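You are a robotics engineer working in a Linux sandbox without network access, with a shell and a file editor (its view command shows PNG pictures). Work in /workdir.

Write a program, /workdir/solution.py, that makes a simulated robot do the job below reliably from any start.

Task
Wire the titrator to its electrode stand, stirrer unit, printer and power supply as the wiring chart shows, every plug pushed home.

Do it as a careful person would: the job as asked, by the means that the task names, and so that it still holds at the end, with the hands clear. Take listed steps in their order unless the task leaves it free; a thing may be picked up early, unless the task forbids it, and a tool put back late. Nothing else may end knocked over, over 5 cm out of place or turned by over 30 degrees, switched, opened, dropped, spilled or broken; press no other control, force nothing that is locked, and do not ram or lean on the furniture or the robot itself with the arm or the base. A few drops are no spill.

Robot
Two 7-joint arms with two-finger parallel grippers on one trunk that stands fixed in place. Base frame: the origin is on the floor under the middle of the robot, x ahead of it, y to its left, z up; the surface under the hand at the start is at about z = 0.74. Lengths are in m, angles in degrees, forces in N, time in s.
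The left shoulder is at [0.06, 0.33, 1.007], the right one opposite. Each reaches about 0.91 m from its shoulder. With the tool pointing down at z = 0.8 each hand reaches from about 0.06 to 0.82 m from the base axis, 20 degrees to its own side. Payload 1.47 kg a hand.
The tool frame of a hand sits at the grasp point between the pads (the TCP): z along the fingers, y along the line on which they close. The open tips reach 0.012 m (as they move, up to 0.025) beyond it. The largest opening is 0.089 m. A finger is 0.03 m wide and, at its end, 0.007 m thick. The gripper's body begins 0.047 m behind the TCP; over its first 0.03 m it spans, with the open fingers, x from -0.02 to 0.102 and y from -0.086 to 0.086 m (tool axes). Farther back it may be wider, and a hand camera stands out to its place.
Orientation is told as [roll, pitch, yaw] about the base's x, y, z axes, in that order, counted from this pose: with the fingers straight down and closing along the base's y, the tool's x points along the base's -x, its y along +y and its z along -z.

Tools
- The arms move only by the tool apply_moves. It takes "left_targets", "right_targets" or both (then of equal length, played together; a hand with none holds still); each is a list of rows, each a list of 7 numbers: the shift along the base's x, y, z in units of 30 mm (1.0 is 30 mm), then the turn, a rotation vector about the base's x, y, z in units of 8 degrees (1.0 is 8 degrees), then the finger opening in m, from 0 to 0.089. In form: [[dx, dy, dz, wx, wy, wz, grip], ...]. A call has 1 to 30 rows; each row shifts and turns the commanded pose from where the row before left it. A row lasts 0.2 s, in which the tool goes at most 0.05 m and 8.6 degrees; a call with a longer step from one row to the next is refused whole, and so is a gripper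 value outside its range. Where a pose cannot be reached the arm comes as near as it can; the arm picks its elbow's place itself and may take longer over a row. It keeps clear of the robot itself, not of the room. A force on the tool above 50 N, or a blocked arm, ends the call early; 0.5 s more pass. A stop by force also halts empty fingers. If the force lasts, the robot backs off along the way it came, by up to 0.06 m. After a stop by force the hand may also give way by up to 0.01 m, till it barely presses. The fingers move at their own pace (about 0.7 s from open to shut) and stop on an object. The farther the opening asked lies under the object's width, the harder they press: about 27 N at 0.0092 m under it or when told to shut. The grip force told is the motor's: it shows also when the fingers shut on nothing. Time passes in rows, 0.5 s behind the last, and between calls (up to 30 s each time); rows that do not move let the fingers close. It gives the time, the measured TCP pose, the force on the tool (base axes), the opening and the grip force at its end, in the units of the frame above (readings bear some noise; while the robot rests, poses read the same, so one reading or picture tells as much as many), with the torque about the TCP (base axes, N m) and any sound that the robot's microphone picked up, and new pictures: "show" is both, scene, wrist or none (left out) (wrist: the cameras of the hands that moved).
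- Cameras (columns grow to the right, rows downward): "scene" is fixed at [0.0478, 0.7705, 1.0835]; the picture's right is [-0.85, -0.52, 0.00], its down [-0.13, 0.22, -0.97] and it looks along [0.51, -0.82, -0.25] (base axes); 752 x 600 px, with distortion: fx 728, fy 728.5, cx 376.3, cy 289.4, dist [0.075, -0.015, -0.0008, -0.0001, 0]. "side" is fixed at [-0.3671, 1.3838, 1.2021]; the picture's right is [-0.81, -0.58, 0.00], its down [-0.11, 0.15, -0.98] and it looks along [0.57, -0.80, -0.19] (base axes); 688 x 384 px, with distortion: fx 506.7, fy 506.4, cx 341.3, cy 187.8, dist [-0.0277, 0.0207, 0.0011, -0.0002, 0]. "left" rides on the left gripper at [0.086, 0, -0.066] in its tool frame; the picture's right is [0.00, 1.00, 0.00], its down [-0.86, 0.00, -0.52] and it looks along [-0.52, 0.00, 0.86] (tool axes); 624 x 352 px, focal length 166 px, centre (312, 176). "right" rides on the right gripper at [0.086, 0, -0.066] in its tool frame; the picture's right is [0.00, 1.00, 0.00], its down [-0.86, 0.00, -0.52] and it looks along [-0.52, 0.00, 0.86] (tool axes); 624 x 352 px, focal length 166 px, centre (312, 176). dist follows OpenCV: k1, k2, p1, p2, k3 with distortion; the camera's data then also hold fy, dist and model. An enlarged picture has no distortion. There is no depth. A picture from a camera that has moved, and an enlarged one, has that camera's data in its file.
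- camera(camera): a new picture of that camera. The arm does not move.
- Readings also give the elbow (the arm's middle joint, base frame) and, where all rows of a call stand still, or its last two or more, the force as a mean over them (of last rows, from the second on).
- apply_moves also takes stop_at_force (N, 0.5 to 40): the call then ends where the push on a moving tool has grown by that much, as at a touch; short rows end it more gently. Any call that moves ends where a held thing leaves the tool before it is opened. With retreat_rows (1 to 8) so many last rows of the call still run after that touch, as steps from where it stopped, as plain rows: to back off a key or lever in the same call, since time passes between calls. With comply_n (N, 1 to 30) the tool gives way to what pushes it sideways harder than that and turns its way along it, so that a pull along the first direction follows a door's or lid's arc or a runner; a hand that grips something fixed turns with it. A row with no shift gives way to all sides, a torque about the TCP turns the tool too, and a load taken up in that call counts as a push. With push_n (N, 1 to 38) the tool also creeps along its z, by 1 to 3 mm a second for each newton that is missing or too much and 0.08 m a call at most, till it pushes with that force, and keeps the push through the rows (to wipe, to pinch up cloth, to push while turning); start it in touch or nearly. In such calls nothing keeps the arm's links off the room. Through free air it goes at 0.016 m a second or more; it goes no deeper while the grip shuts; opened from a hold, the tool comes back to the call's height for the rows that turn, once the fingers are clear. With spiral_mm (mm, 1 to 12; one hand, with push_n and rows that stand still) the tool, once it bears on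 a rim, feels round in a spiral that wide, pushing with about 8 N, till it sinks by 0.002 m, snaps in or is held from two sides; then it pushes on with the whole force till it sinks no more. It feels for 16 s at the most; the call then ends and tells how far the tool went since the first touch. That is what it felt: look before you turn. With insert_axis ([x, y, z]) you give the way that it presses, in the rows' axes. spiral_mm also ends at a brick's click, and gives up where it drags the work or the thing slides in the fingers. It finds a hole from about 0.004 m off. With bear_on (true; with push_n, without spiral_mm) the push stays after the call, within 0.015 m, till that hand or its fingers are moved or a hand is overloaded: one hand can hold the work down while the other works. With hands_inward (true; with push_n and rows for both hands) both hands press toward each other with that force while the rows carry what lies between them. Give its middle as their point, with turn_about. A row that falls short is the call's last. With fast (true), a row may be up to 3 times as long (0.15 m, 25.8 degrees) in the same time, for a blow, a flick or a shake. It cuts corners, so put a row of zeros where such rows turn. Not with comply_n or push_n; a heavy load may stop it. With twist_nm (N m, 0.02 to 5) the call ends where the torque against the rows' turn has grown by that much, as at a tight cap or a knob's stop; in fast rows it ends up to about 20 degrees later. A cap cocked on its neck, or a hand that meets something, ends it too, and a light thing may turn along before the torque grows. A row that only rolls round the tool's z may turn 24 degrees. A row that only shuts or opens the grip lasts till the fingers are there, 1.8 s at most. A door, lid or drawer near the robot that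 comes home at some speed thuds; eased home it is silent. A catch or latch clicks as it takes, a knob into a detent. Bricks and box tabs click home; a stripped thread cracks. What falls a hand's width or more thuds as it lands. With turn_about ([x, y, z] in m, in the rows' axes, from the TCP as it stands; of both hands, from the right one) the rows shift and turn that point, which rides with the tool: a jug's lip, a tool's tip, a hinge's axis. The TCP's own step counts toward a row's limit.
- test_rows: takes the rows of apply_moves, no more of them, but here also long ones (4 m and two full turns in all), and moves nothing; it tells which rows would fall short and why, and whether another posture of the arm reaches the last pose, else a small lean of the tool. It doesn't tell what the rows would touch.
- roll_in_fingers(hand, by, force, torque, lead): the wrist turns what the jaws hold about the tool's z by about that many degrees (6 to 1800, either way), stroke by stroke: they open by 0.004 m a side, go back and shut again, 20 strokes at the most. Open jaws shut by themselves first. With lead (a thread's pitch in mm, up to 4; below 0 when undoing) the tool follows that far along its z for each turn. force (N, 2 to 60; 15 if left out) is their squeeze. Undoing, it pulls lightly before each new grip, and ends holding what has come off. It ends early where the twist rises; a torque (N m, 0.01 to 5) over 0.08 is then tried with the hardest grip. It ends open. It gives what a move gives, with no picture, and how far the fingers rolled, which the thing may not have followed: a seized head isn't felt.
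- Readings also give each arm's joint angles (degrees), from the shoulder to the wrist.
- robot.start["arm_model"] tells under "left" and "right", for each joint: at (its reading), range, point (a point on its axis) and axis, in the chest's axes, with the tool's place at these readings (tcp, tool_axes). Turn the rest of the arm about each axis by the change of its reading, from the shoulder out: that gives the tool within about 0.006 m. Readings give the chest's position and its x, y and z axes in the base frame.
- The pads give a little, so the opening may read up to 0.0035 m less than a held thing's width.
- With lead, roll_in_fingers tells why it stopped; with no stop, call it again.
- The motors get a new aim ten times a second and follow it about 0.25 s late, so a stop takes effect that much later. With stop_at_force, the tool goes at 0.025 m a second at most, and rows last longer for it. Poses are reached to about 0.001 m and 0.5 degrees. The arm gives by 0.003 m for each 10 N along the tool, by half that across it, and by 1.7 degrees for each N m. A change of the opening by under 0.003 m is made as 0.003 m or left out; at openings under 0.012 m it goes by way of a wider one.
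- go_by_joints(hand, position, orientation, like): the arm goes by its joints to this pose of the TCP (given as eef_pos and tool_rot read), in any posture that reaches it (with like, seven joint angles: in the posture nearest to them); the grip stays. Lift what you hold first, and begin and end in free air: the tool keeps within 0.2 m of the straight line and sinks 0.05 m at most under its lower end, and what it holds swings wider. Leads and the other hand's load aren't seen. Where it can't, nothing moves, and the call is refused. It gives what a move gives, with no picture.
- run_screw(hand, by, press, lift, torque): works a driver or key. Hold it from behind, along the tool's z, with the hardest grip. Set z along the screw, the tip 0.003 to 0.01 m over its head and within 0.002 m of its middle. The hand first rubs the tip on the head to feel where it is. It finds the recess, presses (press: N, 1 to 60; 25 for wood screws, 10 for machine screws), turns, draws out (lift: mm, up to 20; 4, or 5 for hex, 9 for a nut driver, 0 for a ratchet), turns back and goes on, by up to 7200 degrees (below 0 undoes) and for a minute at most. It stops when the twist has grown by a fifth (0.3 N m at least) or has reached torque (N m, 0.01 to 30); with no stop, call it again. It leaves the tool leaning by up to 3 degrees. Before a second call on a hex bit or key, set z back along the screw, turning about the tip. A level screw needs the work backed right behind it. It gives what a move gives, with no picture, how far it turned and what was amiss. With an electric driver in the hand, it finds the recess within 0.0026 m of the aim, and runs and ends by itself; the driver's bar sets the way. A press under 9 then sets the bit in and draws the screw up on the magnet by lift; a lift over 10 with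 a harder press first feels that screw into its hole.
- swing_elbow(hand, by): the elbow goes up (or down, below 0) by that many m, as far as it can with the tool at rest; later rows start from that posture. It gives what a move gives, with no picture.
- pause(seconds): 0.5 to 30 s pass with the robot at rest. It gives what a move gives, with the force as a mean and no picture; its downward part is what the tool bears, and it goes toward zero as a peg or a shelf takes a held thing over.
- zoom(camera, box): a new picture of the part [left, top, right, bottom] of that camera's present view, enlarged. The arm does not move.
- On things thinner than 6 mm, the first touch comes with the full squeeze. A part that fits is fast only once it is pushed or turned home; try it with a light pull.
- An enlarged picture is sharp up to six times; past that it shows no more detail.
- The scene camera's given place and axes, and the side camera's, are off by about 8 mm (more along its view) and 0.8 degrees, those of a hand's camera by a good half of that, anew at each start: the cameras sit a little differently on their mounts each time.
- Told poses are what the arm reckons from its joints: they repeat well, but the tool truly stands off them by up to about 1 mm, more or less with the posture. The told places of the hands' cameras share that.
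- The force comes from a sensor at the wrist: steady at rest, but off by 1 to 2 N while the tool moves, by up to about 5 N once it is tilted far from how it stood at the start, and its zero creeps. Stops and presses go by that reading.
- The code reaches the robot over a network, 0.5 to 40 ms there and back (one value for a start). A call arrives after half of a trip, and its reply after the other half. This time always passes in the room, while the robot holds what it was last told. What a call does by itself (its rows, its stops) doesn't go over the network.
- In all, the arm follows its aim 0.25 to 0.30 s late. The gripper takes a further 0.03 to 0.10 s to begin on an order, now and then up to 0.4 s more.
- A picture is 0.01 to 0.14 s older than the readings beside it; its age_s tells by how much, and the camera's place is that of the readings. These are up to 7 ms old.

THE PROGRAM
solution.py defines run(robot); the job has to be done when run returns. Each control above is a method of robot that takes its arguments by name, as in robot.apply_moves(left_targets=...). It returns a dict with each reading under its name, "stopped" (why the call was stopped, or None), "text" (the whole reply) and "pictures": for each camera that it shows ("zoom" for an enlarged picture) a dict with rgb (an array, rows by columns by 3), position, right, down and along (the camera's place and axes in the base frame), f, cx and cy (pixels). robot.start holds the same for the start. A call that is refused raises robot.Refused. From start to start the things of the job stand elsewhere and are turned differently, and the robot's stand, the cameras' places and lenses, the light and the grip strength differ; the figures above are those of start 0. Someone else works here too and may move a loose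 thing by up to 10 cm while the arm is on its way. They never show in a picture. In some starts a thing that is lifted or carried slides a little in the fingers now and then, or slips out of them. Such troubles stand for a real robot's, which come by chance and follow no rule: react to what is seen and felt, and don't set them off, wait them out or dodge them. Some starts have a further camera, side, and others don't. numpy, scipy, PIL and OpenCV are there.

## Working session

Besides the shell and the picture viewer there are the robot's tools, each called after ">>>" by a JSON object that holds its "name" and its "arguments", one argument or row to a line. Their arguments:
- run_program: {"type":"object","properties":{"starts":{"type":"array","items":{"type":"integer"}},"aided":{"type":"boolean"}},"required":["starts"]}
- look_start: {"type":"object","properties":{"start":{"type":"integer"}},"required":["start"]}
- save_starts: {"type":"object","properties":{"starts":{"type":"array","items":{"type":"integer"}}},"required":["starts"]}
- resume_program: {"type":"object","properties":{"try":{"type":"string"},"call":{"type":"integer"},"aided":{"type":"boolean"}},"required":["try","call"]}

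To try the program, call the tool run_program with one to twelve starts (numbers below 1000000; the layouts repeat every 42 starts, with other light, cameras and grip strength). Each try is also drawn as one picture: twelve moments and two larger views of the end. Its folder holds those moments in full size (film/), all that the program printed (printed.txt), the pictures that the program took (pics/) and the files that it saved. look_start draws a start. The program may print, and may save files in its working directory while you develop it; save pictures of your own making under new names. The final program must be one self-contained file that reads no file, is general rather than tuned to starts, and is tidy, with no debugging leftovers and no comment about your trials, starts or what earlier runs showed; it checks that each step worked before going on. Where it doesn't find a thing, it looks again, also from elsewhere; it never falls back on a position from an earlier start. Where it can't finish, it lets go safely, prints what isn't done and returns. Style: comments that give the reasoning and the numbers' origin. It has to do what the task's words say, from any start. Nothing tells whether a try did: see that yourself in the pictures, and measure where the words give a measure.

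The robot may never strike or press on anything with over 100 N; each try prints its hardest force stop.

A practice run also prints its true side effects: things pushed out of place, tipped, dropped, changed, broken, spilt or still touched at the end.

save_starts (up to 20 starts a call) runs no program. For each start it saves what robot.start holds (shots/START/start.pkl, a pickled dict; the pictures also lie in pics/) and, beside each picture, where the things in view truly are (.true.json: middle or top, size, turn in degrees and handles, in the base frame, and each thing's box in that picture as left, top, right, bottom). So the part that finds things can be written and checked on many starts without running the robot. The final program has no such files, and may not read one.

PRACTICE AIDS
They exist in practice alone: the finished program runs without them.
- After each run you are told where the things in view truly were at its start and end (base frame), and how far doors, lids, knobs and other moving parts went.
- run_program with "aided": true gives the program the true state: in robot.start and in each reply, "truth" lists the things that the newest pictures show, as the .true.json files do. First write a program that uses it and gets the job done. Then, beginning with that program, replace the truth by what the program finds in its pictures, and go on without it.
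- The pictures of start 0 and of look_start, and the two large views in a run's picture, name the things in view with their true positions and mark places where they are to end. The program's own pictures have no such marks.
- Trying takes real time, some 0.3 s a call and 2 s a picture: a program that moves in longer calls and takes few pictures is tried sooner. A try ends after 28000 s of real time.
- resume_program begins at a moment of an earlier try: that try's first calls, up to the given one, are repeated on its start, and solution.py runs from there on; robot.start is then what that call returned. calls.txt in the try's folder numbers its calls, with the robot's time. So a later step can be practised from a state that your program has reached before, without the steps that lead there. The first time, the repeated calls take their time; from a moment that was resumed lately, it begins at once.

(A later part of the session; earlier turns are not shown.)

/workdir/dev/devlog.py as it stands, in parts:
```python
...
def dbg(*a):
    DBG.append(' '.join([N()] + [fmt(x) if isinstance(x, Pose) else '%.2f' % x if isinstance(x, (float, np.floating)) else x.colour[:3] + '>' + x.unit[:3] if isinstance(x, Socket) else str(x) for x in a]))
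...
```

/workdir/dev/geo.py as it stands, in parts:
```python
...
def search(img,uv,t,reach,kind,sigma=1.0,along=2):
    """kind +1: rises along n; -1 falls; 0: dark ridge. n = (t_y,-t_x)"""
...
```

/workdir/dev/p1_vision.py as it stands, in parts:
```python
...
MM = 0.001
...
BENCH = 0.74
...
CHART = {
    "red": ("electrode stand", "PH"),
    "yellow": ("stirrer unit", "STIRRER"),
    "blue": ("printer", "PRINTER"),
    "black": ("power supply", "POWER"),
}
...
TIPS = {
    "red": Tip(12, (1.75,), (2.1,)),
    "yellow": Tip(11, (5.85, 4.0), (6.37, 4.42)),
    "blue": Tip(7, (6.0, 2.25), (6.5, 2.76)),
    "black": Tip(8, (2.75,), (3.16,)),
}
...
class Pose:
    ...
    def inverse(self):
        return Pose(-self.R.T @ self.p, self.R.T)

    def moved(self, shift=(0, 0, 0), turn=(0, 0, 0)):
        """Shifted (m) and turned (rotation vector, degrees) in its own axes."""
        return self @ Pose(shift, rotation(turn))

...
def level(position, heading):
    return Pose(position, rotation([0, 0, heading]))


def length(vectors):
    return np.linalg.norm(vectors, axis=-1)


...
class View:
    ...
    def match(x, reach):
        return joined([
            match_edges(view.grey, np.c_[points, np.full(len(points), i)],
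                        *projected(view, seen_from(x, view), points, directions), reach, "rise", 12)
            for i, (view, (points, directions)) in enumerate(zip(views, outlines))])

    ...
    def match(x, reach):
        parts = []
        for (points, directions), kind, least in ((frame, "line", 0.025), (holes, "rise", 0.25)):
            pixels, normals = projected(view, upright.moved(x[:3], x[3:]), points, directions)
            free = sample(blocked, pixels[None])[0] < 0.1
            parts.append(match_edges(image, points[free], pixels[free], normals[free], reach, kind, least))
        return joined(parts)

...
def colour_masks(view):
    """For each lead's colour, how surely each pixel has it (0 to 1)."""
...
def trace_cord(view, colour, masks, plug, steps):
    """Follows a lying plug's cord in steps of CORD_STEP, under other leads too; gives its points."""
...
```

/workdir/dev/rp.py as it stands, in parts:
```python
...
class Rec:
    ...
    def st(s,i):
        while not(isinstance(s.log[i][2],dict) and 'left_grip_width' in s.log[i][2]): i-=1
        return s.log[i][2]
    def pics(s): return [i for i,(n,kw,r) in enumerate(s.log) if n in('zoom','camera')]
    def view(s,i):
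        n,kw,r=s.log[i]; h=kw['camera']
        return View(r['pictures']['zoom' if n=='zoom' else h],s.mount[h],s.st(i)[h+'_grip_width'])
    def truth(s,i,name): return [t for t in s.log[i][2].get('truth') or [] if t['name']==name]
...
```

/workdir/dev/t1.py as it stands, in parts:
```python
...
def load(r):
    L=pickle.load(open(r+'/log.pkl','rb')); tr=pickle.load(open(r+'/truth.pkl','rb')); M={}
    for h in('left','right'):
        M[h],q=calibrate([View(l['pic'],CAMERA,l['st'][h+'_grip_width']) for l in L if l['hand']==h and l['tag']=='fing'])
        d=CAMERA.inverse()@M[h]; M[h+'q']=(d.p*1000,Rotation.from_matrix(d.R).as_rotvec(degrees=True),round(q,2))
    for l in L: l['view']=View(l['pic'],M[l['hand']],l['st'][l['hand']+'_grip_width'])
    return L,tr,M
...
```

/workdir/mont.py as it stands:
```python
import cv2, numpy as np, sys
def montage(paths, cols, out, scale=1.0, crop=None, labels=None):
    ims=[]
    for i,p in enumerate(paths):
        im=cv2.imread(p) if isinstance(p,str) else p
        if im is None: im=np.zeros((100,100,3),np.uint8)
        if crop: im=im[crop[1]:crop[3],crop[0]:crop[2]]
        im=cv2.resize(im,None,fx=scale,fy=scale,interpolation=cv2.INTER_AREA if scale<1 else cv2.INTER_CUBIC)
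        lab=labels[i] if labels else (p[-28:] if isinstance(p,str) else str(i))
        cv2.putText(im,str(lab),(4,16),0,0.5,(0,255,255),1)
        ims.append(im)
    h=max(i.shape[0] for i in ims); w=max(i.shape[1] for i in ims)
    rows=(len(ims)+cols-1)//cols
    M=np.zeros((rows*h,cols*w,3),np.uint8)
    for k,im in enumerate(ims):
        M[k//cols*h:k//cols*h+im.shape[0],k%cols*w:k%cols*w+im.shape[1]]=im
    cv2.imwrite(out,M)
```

>>> {"name": "resume_program", "arguments": {
  "try": "011_start3",
  "call": 311,
  "aided": true
}}

```text
start 3: the program ran to its end; ended at 772 s after 110 calls; force stops 0; side effects: none; picture: runs/013_start3/film.png
truly, at the start (base frame, m): red lead middle [0.35, 0.043, 0.743]; red plug middle [0.435, 0.116, 0.746], turned -63.0 degrees; red plug middle [0.461, 0.066, 0.746], turned -63.0 degrees; yellow lead middle [0.387, 0.504, 0.742]; yellow plug middle [0.499, 0.497, 0.746], turned -108.0 degrees; yellow plug middle [0.481, 0.444, 0.746], turned -108.0 degrees; blue lead middle [0.34, -0.135, 0.743]; blue plug middle [0.446, -0.166, 0.747], turned -121.0 degrees; blue plug middle [0.417, -0.213, 0.746], turned -121.0 degrees; black lead middle [0.352, -0.084, 0.744]; black plug middle [0.429, -0.005, 0.747], turned -61.0 degrees; black plug middle [0.459, -0.054, 0.746], turned -60.0 degrees; printer middle [0.606, -0.098, 0.787], turned -96.0 degrees; titrator middle [0.634, 0.103, 0.821], turned -92.0 degrees; power supply middle [0.624, -0.232, 0.779], turned -90.0 degrees; stirrer unit middle [0.625, 0.307, 0.779], turned -82.0 degrees
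truly, at the end (base frame, m): red lead middle [0.448, 0.304, 0.757]; red plug middle [0.555, 0.432, 0.785], turned -89.0 degrees; red plug middle [0.554, 0.201, 0.785], turned -92.0 degrees; yellow lead middle [0.448, 0.205, 0.758]; yellow plug middle [0.55, 0.299, 0.785], turned -82.0 degrees; yellow plug middle [0.551, 0.125, 0.785], turned -92.0 degrees; blue lead middle [0.425, -0.012, 0.757]; blue plug middle [0.546, 0.05, 0.785], turned -92.0 degrees; blue plug middle [0.521, -0.089, 0.785], turned -96.0 degrees; black lead middle [0.434, -0.107, 0.757]; black plug middle [0.545, 0.012, 0.785], turned -92.0 degrees; black plug middle [0.539, -0.232, 0.785], turned -90.0 degrees; electrode stand middle [0.639, 0.433, 0.85], turned -90.0 degrees
```

```bash
cd /workdir && grep -v " push \|face\|inspect" runs/013_start3/dbg.txt | cut -c1-200; cat runs/013_start3/printed.txt; rm -f v/m1.png; python3 dev/rp.py 013_start3 "range(45,82)" 0.75
```

```text
[3] left wound False [57. -66. -45. 122. -43. 110. -163.] None
[8] left calibrated 0.78 [-5.4 3.8 3.9|-0.2 0.1 0.1]
[13] right wound False [48. -59. -45. 123. -38. 104. -169.] None
[18] right calibrated 0.83 [2.5 2.4 -2.9|0.2 -0.2 0.1]
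[21] survey pri 0.74 [540.0 -89.1 786.0|0.0 0.0 -9.0] tit 0.67 [567.5 105.7 786.0|0.0 0.0 -3.0] pow 0.65 [554.0 -231.9 786.0|0.0 0.0 0.0] ele 0.64 [572.0 430.6 786.0|0.0 0.0 0.0] sti 0.54 [566.6 299.2
[45] plugs red 0.51 [488.8 174.8 746.5|-0.0 -0.0 -150.0] 11
[45] plugs yellow
[45] plugs blue
[45] plugs black 0.49 [517.8 169.8 746.5|0.0 0.0 20.0] 38 0.41 [513.4 182.0 746.5|0.0 0.0 30.0] 46 0.40 [557.8 437.8 746.5|0.0 0.0 110.0] 7
[45] plan 0.00 bla>tit
[45] CONNECT bla>tit [517.8 169.8 746.5|0.0 0.0 20.0] failures 0 wound 25
[48] DRAW right bla>tit [517.8 169.8 746.5|0.0 0.0 20.0] wound 11 at 14 cost 58 [440.8 57.1 765.0|0.0 0.0 -82.0]
[50] down [0.0 0.5 0.0|0.0 0.1 -0.4] True
[51] pinched 2.70
[52] drawn [388.2 -72.9 769.1|-0.3 -0.0 -81.9] 2.70 None
[55] TROUBLE the black plug lies badly
[59] plugs red
[59] plugs yellow
[59] plugs blue
[59] plugs black 0.57 [434.3 90.2 746.5|0.0 0.0 60.0] 46 0.53 [430.6 89.8 746.5|0.0 0.0 60.0] 9
[59] plan 0.00 bla>tit
[59] CONNECT bla>tit [434.3 90.2 746.5|0.0 0.0 60.0] failures 1 wound 0
[63] above 0.48 [-7.0 -1.8 0.0|0.0 0.0 -1.0] 0.50
[63] entry [0. 32. 30.] 1 direct 162 solid 0
[66] hover [-0.1 7.4 0.0|0.0 0.0 9.4] 0.78
[68] down [0.6 0.4 0.1|-0.3 -0.0 0.2] False
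[70] width 16.00 [8.4 0.0 -22.6|0.0 0.0 0.0]
[73] hold 16.00 [9.2 -0.1 -22.5|0.1 -0.1 -0.2] 0.98
[78] hold 16.00 [9.4 -0.2 -22.5|0.1 0.1 -0.3] 1.00
[81] touch [3.83 -0.03 -1.2] [-0.59 -0.23 -0.5]
[88] pushed True 11.30 slid 2.13
calls 111 real 385
```

View /workdir/v/m1.png

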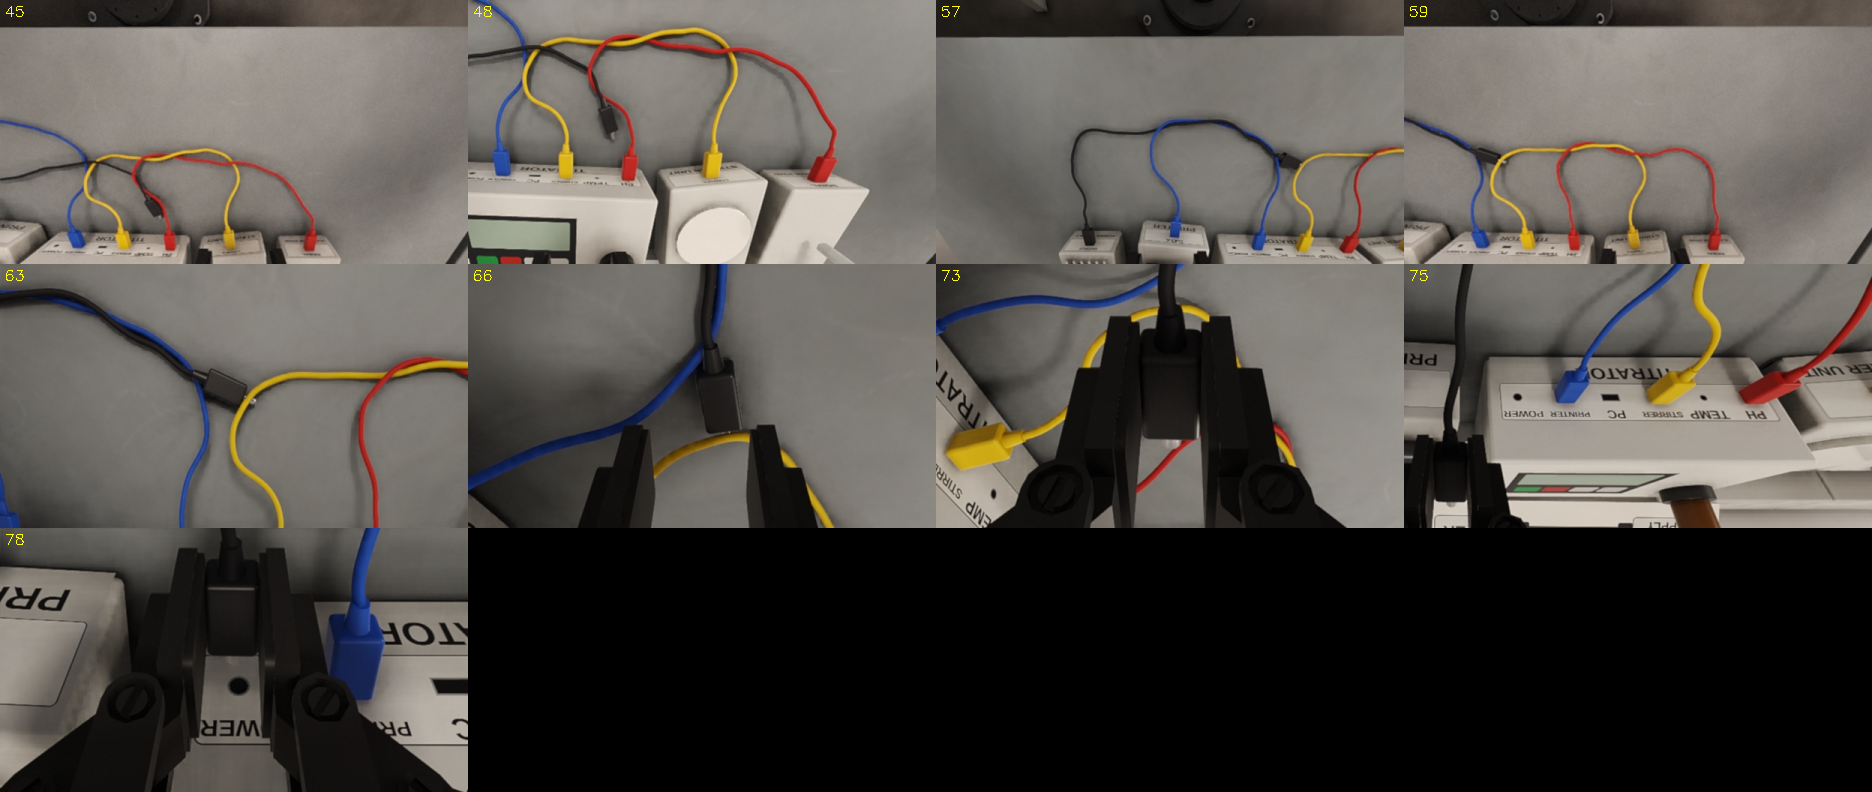

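>>> {"name": "resume_program", "arguments": {
  "try": "011_start16",
  "call": 126,
  "aided": true
}}

```text
start 16: the program ran to its end; ended at 974 s after 427 calls; force stops 0; side effects: none; picture: runs/014_start16/film.png
truly, at the start (base frame, m): red lead middle [0.308, 0.088, 0.743]; red plug middle [0.411, 0.127, 0.746], turned -86.0 degrees; red plug middle [0.421, 0.081, 0.747], turned -82.0 degrees; yellow lead middle [0.295, 0.32, 0.742]; yellow plug middle [0.393, 0.373, 0.746], turned -76.0 degrees; yellow plug middle [0.406, 0.319, 0.746], turned -76.0 degrees; blue lead middle [0.327, -0.155, 0.742]; blue plug middle [0.428, -0.111, 0.746], turned -81.0 degrees; blue plug middle [0.437, -0.166, 0.746], turned -81.0 degrees; black lead middle [0.316, -0.007, 0.745]; black plug middle [0.421, 0.027, 0.746], turned -84.0 degrees; black plug middle [0.425, -0.026, 0.746], turned -87.0 degrees; electrode stand middle [0.56, 0.43, 0.85], turned -92.0 degrees; printer middle [0.586, -0.092, 0.787], turned -89.0 degrees; titrator middle [0.583, 0.103, 0.821], turned -88.0 degrees; stirrer unit middle [0.588, 0.305, 0.779], turned -90.0 degrees
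truly, at the end (base frame, m): red lead middle [0.378, 0.317, 0.759]; red plug middle [0.477, 0.433, 0.785], turned -92.0 degrees; red plug middle [0.505, 0.2, 0.785], turned -90.0 degrees; yellow lead middle [0.392, 0.219, 0.757]; yellow plug middle [0.504, 0.305, 0.785], turned -90.0 degrees; yellow plug middle [0.504, 0.124, 0.785], turned -91.0 degrees; blue lead middle [0.4, 0.008, 0.756]; blue plug middle [0.5, 0.049, 0.784], turned -94.0 degrees; blue plug middle [0.501, -0.092, 0.785], turned -95.0 degrees; black lead middle [0.387, -0.093, 0.768]; black plug middle [0.502, 0.01, 0.785], turned 90.0 degrees; black plug middle [0.474, -0.231, 0.785], turned -88.0 degrees; electrode stand middle [0.561, 0.43, 0.85], turned -92.0 degrees; stirrer unit middle [0.588, 0.305, 0.779], turned -90.0 degrees
```

```bash
cd /workdir && grep -v " push \|face\|plugs\|plan\|above\|hover\|touch\|down" runs/014_start16/dbg.txt | sed -n '14,200p' | cut -c1-150; cat runs/014_start16/printed.txt; python3 - <<'E'
import sys; sys.path.insert(0,'dev')
from rp import *
R=Rec('014_start16'); print([(i,R.log[i][1]['box'][2]-R.log[i][1]['box'][0]) for i in R.pics() if R.log[i][1]['box'][2]-R.log[i][1]['box'][0] in(312,368,366)])
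E
```

```text
[46] inspect blu>pri -0.00 0.00
[48] inspect bla>tit 4.06 0.09
[50] inspect bla>tit 4.13 0.10
[52] inspect blu>tit -0.00 0.00
[54] inspect blu>tit -0.00 0.00
[58] CONNECT red>tit [471.3 71.6 746.5|0.0 0.0 -30.0] failures 0 wound 0
[62] entry None None direct 489 solid 221
[66] DRAW left red>tit [471.3 71.6 746.5|0.0 0.0 -30.0] wound 0 at 14 cost 109 [361.2 164.2 765.0|0.0 0.0 84.0]
[69] pinched 3.00
[70] drawn [297.8 194.5 769.4|0.0 0.2 83.9] 3.00 None
[73] TROUBLE there is no room beside the red plug
[77] CONNECT red>tit [426.0 83.9 746.5|0.0 0.0 -10.0] failures 1 wound 0
[81] entry None None direct 705 solid 173
[85] DRAW left red>tit [426.0 83.9 746.5|0.0 0.0 -10.0] wound 0 at 8 cost 188 [331.2 117.9 765.0|0.0 0.0 120.0]
[88] pinched 1.10
[89] drawn [314.8 122.4 781.3|-0.2 -0.0 120.0] 1.10 stopped in row 5 (left hand): the force on the tool changed by as much as was asked; the commanded
[92] TROUBLE there is no room beside the red plug
[96] CONNECT red>tit [426.0 81.7 746.5|0.0 0.0 -20.0] failures 2 wound 0
[99] DRAW left red>tit [426.0 81.7 746.5|0.0 0.0 -20.0] wound 0 at 9 cost 231 [329.1 128.0 765.0|0.0 0.0 108.0]
[102] pinched 3.70
[103] drawn [310.2 133.8 778.4|-0.1 0.1 108.1] 3.70 stopped in row 5 (left hand): the force on the tool changed by as much as was asked; the commanded
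[106] TROUBLE the red plug lies badly
[110] CONNECT blu>tit [429.6 -110.4 746.5|0.0 0.0 10.0] failures 0 wound 0
[114] entry [0. 0. 30.] 0 direct 0 solid 0
[120] width 15.90 [8.7 0.0 -20.6|0.0 0.0 0.0]
[123] hold 15.90 [7.5 0.1 -20.7|-0.0 0.3 -0.1] 1.00
[128] hold 15.90 [7.5 0.0 -20.7|-0.0 0.5 -0.1] 1.00
[137] pushed True 12.34 slid 1.59
[144] CONNECT yel>sti [406.1 328.3 746.5|0.0 0.0 90.0] failures 0 wound 0
[148] entry [0. 0. 30.] 0 direct 0 solid 0
[154] width 15.90 [8.5 -0.0 -20.1|0.0 0.0 0.0]
[157] hold 15.90 [7.8 -0.1 -19.9|-0.1 -0.7 0.2] 0.95
[162] hold 15.90 [7.5 0.1 -19.6|-0.1 -0.1 0.2] 0.54
[172] pushed True 8.40 slid -0.61
[179] CONNECT bla>tit [417.4 57.8 746.5|0.0 0.0 -30.0] failures 0 wound 0
[183] entry None None direct 525 solid 70
[187] DRAW right bla>tit [417.4 57.8 746.5|0.0 0.0 -30.0] wound 0 at 9 cost 38 [334.3 77.5 765.0|-0.0 -0.0 -104.0]
[190] pinched 3.00
[191] drawn [276.8 80.0 777.0|-0.1 -0.2 -103.9] 3.00 stopped in row 9 (right hand): the force on the tool changed by as much as was asked; the command
[194] TROUBLE there is no room beside the black plug
[198] CONNECT blu>pri [445.4 -156.2 746.5|0.0 0.0 -50.0] failures 0 wound 0
[202] entry [0. 0. 30.] 0 direct 0 solid 0
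[208] width 15.90 [9.1 -0.0 -20.0|0.0 0.0 0.0]
[211] hold 15.90 [8.9 -0.0 -20.1|-0.0 0.4 -0.0] 1.00
[216] hold 15.90 [8.8 0.1 -20.0|-0.0 0.7 -0.1] 1.00
[226] pushed True 8.18 slid 0.67
[233] CONNECT bla>tit [287.8 97.4 746.5|0.0 0.0 130.0] failures 1 wound 0
[237] entry [36. 0. 30.] 9 direct 252 solid 0
[243] width 15.90 [10.2 -0.0 -23.0|0.0 0.0 0.0]
[246] hold 15.90 [7.6 -0.1 -22.3|0.0 -1.8 0.0] 0.83
[251] hold 15.90 [7.5 -0.1 -22.2|-0.0 -1.9 0.2] 0.53
[261] pushed True 10.67 slid -0.18
[268] CONNECT red>tit [404.6 27.3 746.5|-0.0 -0.0 -90.0] failures 3 wound 0
[272] entry [12. 0. 30.] 0 direct 10 solid 0
[278] width 15.90 [9.7 -0.0 -19.9|0.0 0.0 0.0]
[285] TROUBLE the red plug has to be taken anew
[289] CONNECT red>tit [420.9 51.6 746.5|0.0 0.0 -50.0] failures 4 wound 0
[293] entry [0. -32. 30.] 0 direct 201 solid 0
[302] TROUBLE the fingers missed the red plug
[306] CONNECT red>tit [447.1 76.6 746.5|0.0 0.0 -30.0] failures 5 wound 0
[309] DRAW left red>tit [447.1 76.6 746.5|0.0 0.0 -30.0] wound 2 at 5 cost 185 [380.3 108.1 765.0|0.0 0.0 138.0]
[312] pinched 4.10
[313] drawn [376.3 109.7 781.2|-0.5 -0.2 137.9] 3.70 stopped in row 4 (left hand): the force on the tool changed by as much as was asked; the commande
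[316] TROUBLE the red plug lies badly
[320] CONNECT red>tit [430.2 56.3 746.5|0.0 0.0 -50.0] failures 6 wound 0
[324] entry [0. -32. 30.] 0 direct 186 solid 0
[331] TROUBLE the fingers met something beside the red plug
[335] CONNECT red>tit [445.0 78.3 746.5|0.0 0.0 -30.0] failures 7 wound 0
[339] entry [24. 0. 23.] 112 direct 229 solid 0
[346] TROUBLE the fingers met something beside the red plug
[350] CONNECT red>tit [448.1 79.2 746.5|0.0 0.0 -20.0] failures 8 wound 0
[353] DRAW left red>tit [448.1 79.2 746.5|0.0 0.0 -20.0] wound 13 at 27 cost 192 [359.4 316.7 765.0|0.0 0.0 104.0]
[356] pinched 3.30
[357] drawn [302.2 441.8 773.2|0.3 0.2 104.0] 3.30 None
[360] TROUBLE the red plug lies badly
[364] CONNECT red>tit [358.9 161.4 746.5|0.0 0.0 -70.0] failures 9 wound 0
[368] entry [0. 0. 30.] 22 direct 22 solid 0
[375] width 15.90 [8.4 -0.0 -22.3|0.0 0.0 0.0]
[378] hold 15.90 [14.2 -0.1 -21.2|-0.0 -7.6 0.0] 0.90
[383] hold 15.90 [13.8 -0.1 -21.0|-0.0 -7.9 0.1] 0.79
[390] hold 15.90 [13.6 -0.1 -20.9|-0.1 -8.4 0.1] 0.79
[406] pushed True 23.76 slid 12.76
[411] inspect yel>tit 0.04 1.00
[413] inspect red>tit -0.45 1.00
[415] inspect yel>sti -0.37 1.00
[417] inspect red>ele -0.55 1.00
[420] inspect bla>pow 0.78 0.69
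[422] inspect blu>pri 0.96 0.93
[424] inspect bla>tit -0.91 0.73
[426] inspect blu>tit 1.86 0.85
calls 428 real 1248
[(10, 312), (11, 312), (25, 312), (26, 312), (56, 368), (58, 368), (66, 312), (75, 368), (77, 368), (85, 312), (94, 368), (96, 368), (99, 312), (108, 368), (110, 368), (142, 368), (144, 368), (177, 368), (179, 368), (187, 312), (196, 368), (198, 368), (231, 368), (233, 368), (266, 368), (268, 368), (287, 368), (289, 368), (304, 368), (306, 368), (309, 312), (318, 368), (320, 368), (333, 368), (335, 368), (348, 368), (350, 368), (353, 312), (362, 368), (364, 368)]
```

```bash
cd /workdir && rm -f v/m1.png; python3 dev/rp.py 014_start16 "[66,81,85,99,108,114,183,187,196,231,237,251,266,272,287,293,309,324,339,353,368,378,383,424]" 0.75; grep "^\[3[89]\|^\[40" runs/014_start16/dbg.txt | cut -c1-120 | head -32
```

```text
[39] face electrode stand 0.73 fit [-4.4 -1.3 1.8|-0.0 0.0 3.8] 1.00
[39] inspect red>ele -0.30 1.00
[380] face titrator 0.69 fit [1.0 8.2 2.7|0.3 0.1 -0.0] 0.94
[383] hold 15.90 [13.8 -0.1 -21.0|-0.0 -7.9 0.1] 0.79
[383] lineup face [0.0 0.0 0.0|-0.2 -0.1 0.0] 0.00
[387] face titrator 0.73 fit [-0.8 0.0 0.5|-0.3 -0.1 -0.6] 0.99
[390] hold 15.90 [13.6 -0.1 -20.9|-0.1 -8.4 0.1] 0.79
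[390] lineup face [0.2 -1.4 -3.6|0.1 0.0 -0.1] 1.00
[392] touch [4.29 -0.66 -0.72] [0.09 -0.2 -0.3]
[393] push [5.95 0.48 -1.18] [-4.72 3.03 -0.6] 
[394] push [6.62 0.25 -1.12] [-6.67 1.18 -1.1] 
[395] push [7.58 0.19 -1.19] [-11.12 3.21 0.7] 
[396] push [8.2 0.24 -1.42] [-13.56 1.67 1.] 
[397] push [9.08 0.41 -1.59] [-14.78 0.91 -0.6] 
[398] push [9.38 0.42 -1.59] [-23.03 2.73 2.] 
[399] push [13.24 1.43 -2.42] [-19.67 1.54 -2.1] 
[400] push [15.05 1.51 -2.92] [-23.81 3.56 0.7] 
[401] push [18.49 2.82 -3.32] [-20.54 2.56 -2.] 
[402] push [20.71 3.63 -3.52] [-23.82 3.16 -0.6] 
[403] push [21.54 3.67 -4.05] [-28.33 3.08 0.4] 
[404] push [22.81 3.57 -4.22] [-27.96 1.67 -0.2] 
[405] push [27.63 3.36 -3.97] [-23.76 1.65 -3.7] SNAP
[406] push [27.26 3.5 -3.9] [-1.16 -5.67 -8.6] 
[406] pushed True 23.76 slid 12.76
```

View /workdir/v/m1.png

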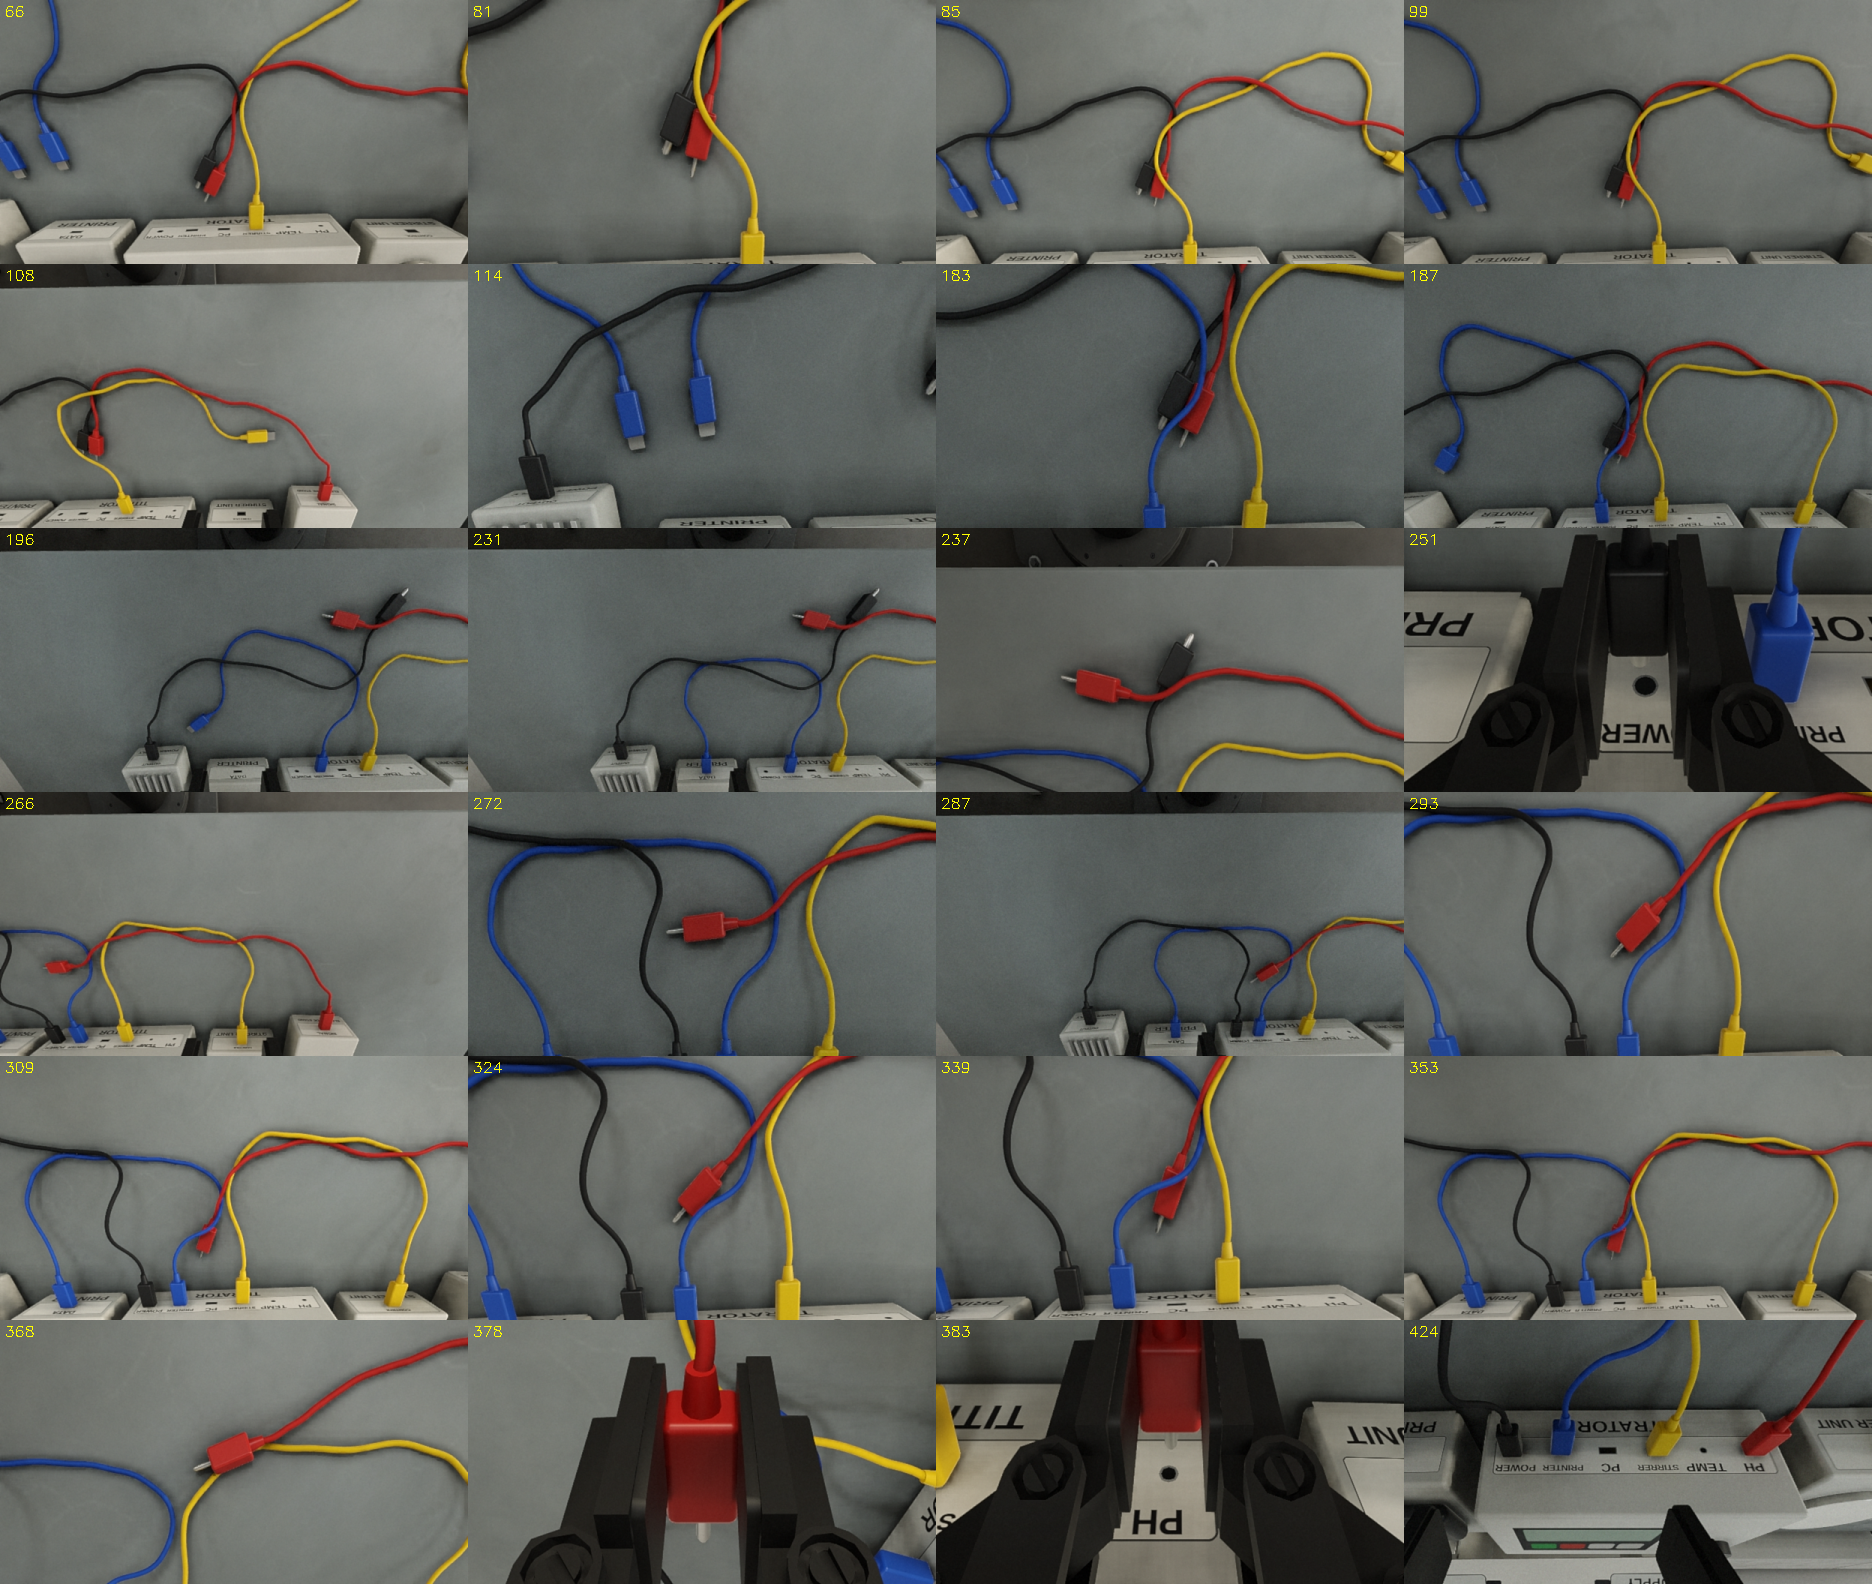

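```bash
cd /workdir && python3 - <<'E'
import sys; sys.path.insert(0,'dev')
from rp import *
R=Rec('014_start16')
for i in range(268,286):
    n,kw,r=R.log[i]
    if n=='test_rows': print(i,r['text'][:300])
print(R.st(278)['right_joint angles'],R.st(278)['left_eef_pos'])
for i in (368,371,378,383,390):
    if i in R.pics():
        v=R.view(i)
        for t in R.truth(i,'red plug'):
            q=v.hand.inverse()(np.array(t['centre']))*1e3
            if np.linalg.norm(q)<200 or i==368: print(i,np.round(q,1),t['centre'],t.get('size'),t['yaw'],[k for k in t])
# cord lengths
for run in ('011_start19','011_start16'):
  R=Rec(run)
  for i in (20,22):
    v=R.view(i); m=colour_masks(v)
    for c in CHART:
        T=R.truth(i,c+' plug')
        if len(T)==2:
            p=[level([*t['centre'][:2],BENCH+.0065],t['yaw']+90).moved([-(TIPS[c].length-12)*MM/2,0,0]) for t in T]
            cord=trace_cord(v,c,m,p[0],70); d=length(cord-p[1]([-.025,0,0])); print(run,i,c,len(cord),d.argmin(),round(d.min()*1e3))
E
```

```text
270 every row is in reach
279 right hand would fall short: row 3 (row 3: joint 1 at its end (1 is at the shoulder); short by 0.098 m and 43.0 degrees; another posture of the arm reaches the last pose)
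[163.6, -58.1, -108.2, 116.4, -66.3, 62.3, -7.1] [0.3305, 0.5006, 1.0805]
368 [  45.5  271.9 -215.5] [0.478, 0.434, 0.785] [0.016, 0.013, 0.054] -93.0 ['name', 'centre', 'size', 'yaw', 'tilt', 'foot_top_z']
368 [ -76.2   -5.2 -250.6] [0.356, 0.157, 0.75] [0.016, 0.013, 0.054] -161.0 ['name', 'centre', 'size', 'yaw', 'tilt', 'foot_top_z']
371 [  8.9  -2.6 -68. ] [0.356, 0.157, 0.75] [0.016, 0.013, 0.054] -161.0 ['name', 'centre', 'size', 'yaw', 'tilt', 'foot_top_z']
378 [ 10.1  -0.3 -18.6] [0.346, 0.189, 0.865] [0.016, 0.013, 0.054] -164.0 ['name', 'centre', 'size', 'yaw', 'tilt', 'foot_top_z']
383 [  9.9   0.4 -18. ] [0.465, 0.196, 0.793] [0.016, 0.013, 0.054] -88.0 ['name', 'centre', 'size', 'yaw', 'tilt', 'foot_top_z']
390 [ 10.8   0.3 -18.4] [0.466, 0.196, 0.793] [0.016, 0.013, 0.054] -88.0 ['name', 'centre', 'size', 'yaw', 'tilt', 'foot_top_z']
011_start19 20 red 49 43 5
011_start19 20 yellow 1 0 56
011_start19 20 blue 49 43 4
011_start19 20 black 49 43 3
011_start19 22 red 49 43 1
011_start19 22 yellow 48 42 2
011_start19 22 blue 1 0 55
011_start19 22 black 15 0 55
011_start16 20 red 49 44 2
011_start16 20 yellow 1 0 56
011_start16 20 blue 49 44 5
011_start16 20 black 49 44 4
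011_start16 22 red 29 0 49
011_start16 22 yellow 49 43 1
011_start16 22 blue 1 0 56
011_start16 22 black 19 0 52
```

```bash
cd /workdir && cat > dev/t20.py <<'E'
"""hold fits against truth"""
import sys,re; sys.path.insert(0,'dev')
from rp import *
for run in sorted(sum((glob.glob('runs/%s_start*'%p) for p in sys.argv[1].split(',')),[])):
    R=Rec(run); c=None
    for l in open(run+'/dbg.txt'):
        m=re.search(r'CONNECT.*?(\w\w\w)>',l)
        if m: c={k[:3]:k for k in CHART}[m.group(1)]
        m=re.match(r'\[(\d+)\] (?:lineup hold|hold [\d.]+) \[(.*)\|(.*?)\] ([\d.]+)',l)
        if not m: continue
        i=int(m.group(1)); p=np.array(m.group(2).split(),float); r=np.array(m.group(3).split(),float)
        v=R.view(i); T=R.truth(i,c+' plug')
        if not T: continue
        t=min(T,key=lambda t:length(np.array(t['centre'])-v.hand.p))
        q=v.hand.inverse()(np.array(t['centre']))*1e3+[(12-TIPS[c].length)/2,0,0]
        d=p-q
        if abs(d[0])>2 or abs(d[2])>1.6 or abs(r[1])>3 or len(sys.argv)>2: print(run[5:],i,c,'fit',p,r[1],m.group(4),'truth',q.round(1),'tilt',t['tilt'],'hand pitch %.1f'%np.degrees(np.arcsin(-v.hand.R[2,0])))
E
python3 dev/t20.py 011,013,014
```

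```text
Traceback (most recent call last):
  File "/workdir/dev/t20.py", line 11, in <module>
    i=int(m.group(1)); p=np.array(m.group(2).split(),float); r=np.array(m.group(3).split(),float)
                         ~~~~~~~~^^^^^^^^^^^^^^^^^^^^^^^^^^
ValueError: could not convert string to float: '-20.2|-0.0'
```

```bash
cd /workdir && sed -i 's/ \\\[(\.\*)\\|(\.\*?)\\\] / \\[(.*?)\\|(.*?)\\] /' dev/t20.py && grep -n "lineup hold" dev/t20.py && python3 dev/t20.py 011,013,014
```

```text
9:        m=re.match(r'\[(\d+)\] (?:lineup hold|hold [\d.]+) \[(.*?)\|(.*?)\] ([\d.]+)',l)
011_start0 327 red fit [  5.6   0.  -22.9] 0.4 1.00 truth [  7.7   0.4 -24. ] tilt 94 hand pitch -1.3
011_start13 40 black fit [  3.4  -0.9 -20.3] -4.2 0.76 truth [  6.5  -0.3 -23.6] tilt 97 hand pitch 4.7
011_start3 73 yellow fit [  5.3   0.  -23.1] -3.3 0.63 truth [  5.8   0.4 -25.2] tilt 96 hand pitch 0.6
011_start3 189 red fit [  8.    0.3 -20.2] 2.5 0.81 truth [  5.2  -0.1 -19.6] tilt 87 hand pitch -1.3
014_start16 246 black fit [  7.6  -0.1 -22.3] -1.8 0.83 truth [  7.7   0.3 -24. ] tilt 91 hand pitch -0.3
014_start16 378 red fit [ 14.2  -0.1 -21.2] -7.6 0.90 truth [ 10.1  -0.3 -18.6] tilt 91 hand pitch -0.2
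014_start16 383 red fit [ 13.8  -0.1 -21. ] -7.9 0.79 truth [  9.9   0.4 -18. ] tilt 83 hand pitch 7.5
014_start16 390 red fit [ 13.6  -0.1 -20.9] -8.4 0.79 truth [ 10.8   0.3 -18.4] tilt 83 hand pitch 7.3
```

```bash
cd /workdir && python3 - <<'E'
import pickle,glob,numpy as np
np.set_printoptions(suppress=True,linewidth=200)
for run in sorted(glob.glob('runs/01[134]_start*')):
    log=pickle.load(open(run+'/calls.pkl','rb'))
    for s in('left','right'):
        J=np.array([r[s+'_joint angles'] for n,kw,r in log if isinstance(r,dict) and s+'_joint angles' in r]); E=np.array([r[s+'_elbow'] for n,kw,r in log if isinstance(r,dict) and s+'_elbow' in r])
        print(run[5:],s[0],'start',J[0].round().astype(int),'min',J[25:].min(0).round().astype(int),'max',J[25:].max(0).round().astype(int),'elbow z %.2f'%E[:,2].min())
log=pickle.load(open('runs/014_start16/calls.pkl','rb'))
for i,(n,kw,r) in enumerate(log):
    if 225<i<280 and ('right_targets' in kw) and n=='apply_moves' and not 252<i<262: print(i,np.round(r['right_eef_pos'],2),np.round(r['right_tool_rot']),np.round(r['right_joint angles']),np.round(r['right_elbow'],2))
E
```

```text
011_start0 l start [  60  -24  -22  115   -9   88 -139] min [  51  -68 -126   64  -85   24 -175] max [174 -20 -45 133 -21 107 -68] elbow z 1.10
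011_start0 r start [  79  -35  -48  127  -25   79 -138] min [  52  -92 -108   48 -110   67 -174] max [176 -20 -34 139 -21 139 -27] elbow z 1.03
011_start13 l start [  38  -15   -1  114    0   80 -143] min [  17  -63 -169   56  -78    4 -176] max [176  47  12 157  43 107 -60] elbow z 1.15
011_start13 r start [  73  -44  -42  127  -27   89 -139] min [  15  -78 -122  107  -92    6 -176] max [148  30  -9 166  25 121 -79] elbow z 1.10
011_start16 l start [-59 -11  41 105   7  83 161] min [-119  -64   15   89    8   36  109] max [-42 -28 105 164  83  93 176] elbow z 1.13
011_start16 r start [  39   -6    4  110    0   76 -138] min [  53  -70 -124   97  -54   22 -166] max [152  35 -29 143  22 112 -96] elbow z 1.14
011_start19 l start [  73  -44  -41  126  -27   91 -139] min [-114  -63 -119  102  -93   14 -175] max [125  76 137 154  24 118 -84] elbow z 1.12
011_start19 r start [  36  -10    3  106    1   84 -141] min [-122  -63  -66   81  -67   18 -176] max [103  68 135 147  28 111 -90] elbow z 1.15
011_start22 l start [  27   -7    2  113    0   73 -151] min [  23  -74 -117   72  -72    7 -177] max [160  45  -3 167  39 117 -45] elbow z 1.12
011_start22 r start [  77  -39  -41  117  -25   94 -140] min [  49  -77 -124  107  -91   26 -167] max [156  -9 -38 168 -13 120 -85] elbow z 1.11
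011_start3 l start [  65  -40  -34  119  -22   96 -145] min [  50  -68 -123   79  -86   16 -172] max [165  -8 -45 154 -20 112 -75] elbow z 1.15
011_start3 r start [  36   -6    5  108    1   78 -138] min [  20  -90 -113   22  -99   19 -175] max [173  59  17 150  33 136 -60] elbow z 1.05
011_start5 l start [  84  -20  -51  119  -16   75 -141] min [-108  -21   -8   65 -115   24 -176] max [ 28 100 153 158   5 148 -18] elbow z 0.97
011_start5 r start [  79  -34  -44  117  -23   88 -140] min [-127  -65 -122   89  -90    6 -176] max [154  76 137 146   5 118 -67] elbow z 1.12
011_start9 l start [-100  -20   37  118   12   78  113] min [-124  -64   31   98   19   37   98] max [-56 -38 107 153  90  89 170] elbow z 1.14
011_start9 r start [  36   -9    3  105    1   84 -140] min [  28  -67  -84   82  -59   16 -176] max [126  39  -6 148  34 110 -95] elbow z 1.16
013_start3 l start [  82  -48  -59  128  -40   84 -140] min [  51  -63  -85  123  -79   20 -167] max [  91  -10  -45  153  -32  107 -105] elbow z 1.15
013_start3 r start [  26   -6    6  119    1   68 -149] min [-125  -12 -125   21  -83   32 -175] max [153  77 137 149  42 120 -77] elbow z 1.11
014_start16 l start [-62 -52  48 136  36  85 149] min [-151  -82  -94   85  -99   23 -176] max [138  91 137 168  24 126  32] elbow z 1.01
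014_start16 r start [  95  -25  -51  126  -20   72 -127] min [  77  -99 -115   72 -105   52 -148] max [175 -36 -26 162 -42 150  26] elbow z 1.01
226 [ 0.49 -0.09  0.8 ] [ 0. -1.  2.] [ 138.  -76.  -91.  118.  -79.   82. -106.] [ 0.31 -0.48  1.08]
227 [ 0.49 -0.09  0.81] [ 0. -1.  1.] [ 138.  -76.  -91.  117.  -79.   82. -106.] [ 0.31 -0.48  1.08]
228 [ 0.49 -0.1   0.86] [ 0. -1.  1.] [ 138.  -72.  -86.  116.  -73.   86. -107.] [ 0.3  -0.48  1.1 ]
229 [ 0.49 -0.09  0.92] [ 0. -1.  1.] [ 138.  -69.  -79.  112.  -67.   91. -109.] [ 0.29 -0.47  1.12]
230 [ 0.38 -0.1   1.  ] [-0. -0.  0.] [130. -66. -61. 122. -54.  99. -98.] [ 0.26 -0.5   1.15]
234 [ 0.33 -0.5   1.08] [-0.  0.  0.] [  88.  -91.  -34.  117.  -57.  138. -140.] [ 0.08 -0.62  1.05]
267 [ 0.38 -0.1   1.  ] [-0.  0.  0.] [130. -66. -61. 122. -54.  98. -99.] [ 0.26 -0.5   1.15]
271 [0.48 0.03 1.  ] [-0.  0. -0.] [ 163.  -58.  -84.   88.  -58.   97. -105.] [ 0.31 -0.35  1.17]
273 [0.4  0.04 0.92] [  0.  -0. -84.] [157. -49. -91. 110. -51.  76. -14.] [ 0.28 -0.37  1.2 ]
274 [0.41 0.04 0.82] [  0.   0. -84.] [ 160.  -55. -102.  116.  -61.   66.  -10.] [ 0.31 -0.36  1.17]
276 [0.4  0.02 0.82] [ -0.   0. -84.] [ 157.  -54. -101.  118.  -61.   66.  -10.] [ 0.3  -0.38  1.17]
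277 [0.4  0.03 0.77] [ -0.  -0. -84.] [ 164.  -58. -108.  116.  -66.   62.   -7.] [ 0.32 -0.35  1.15]
278 [0.4  0.03 0.77] [ -0.  -0. -84.] [ 164.  -58. -108.  116.  -66.   62.   -7.] [ 0.32 -0.35  1.15]
```

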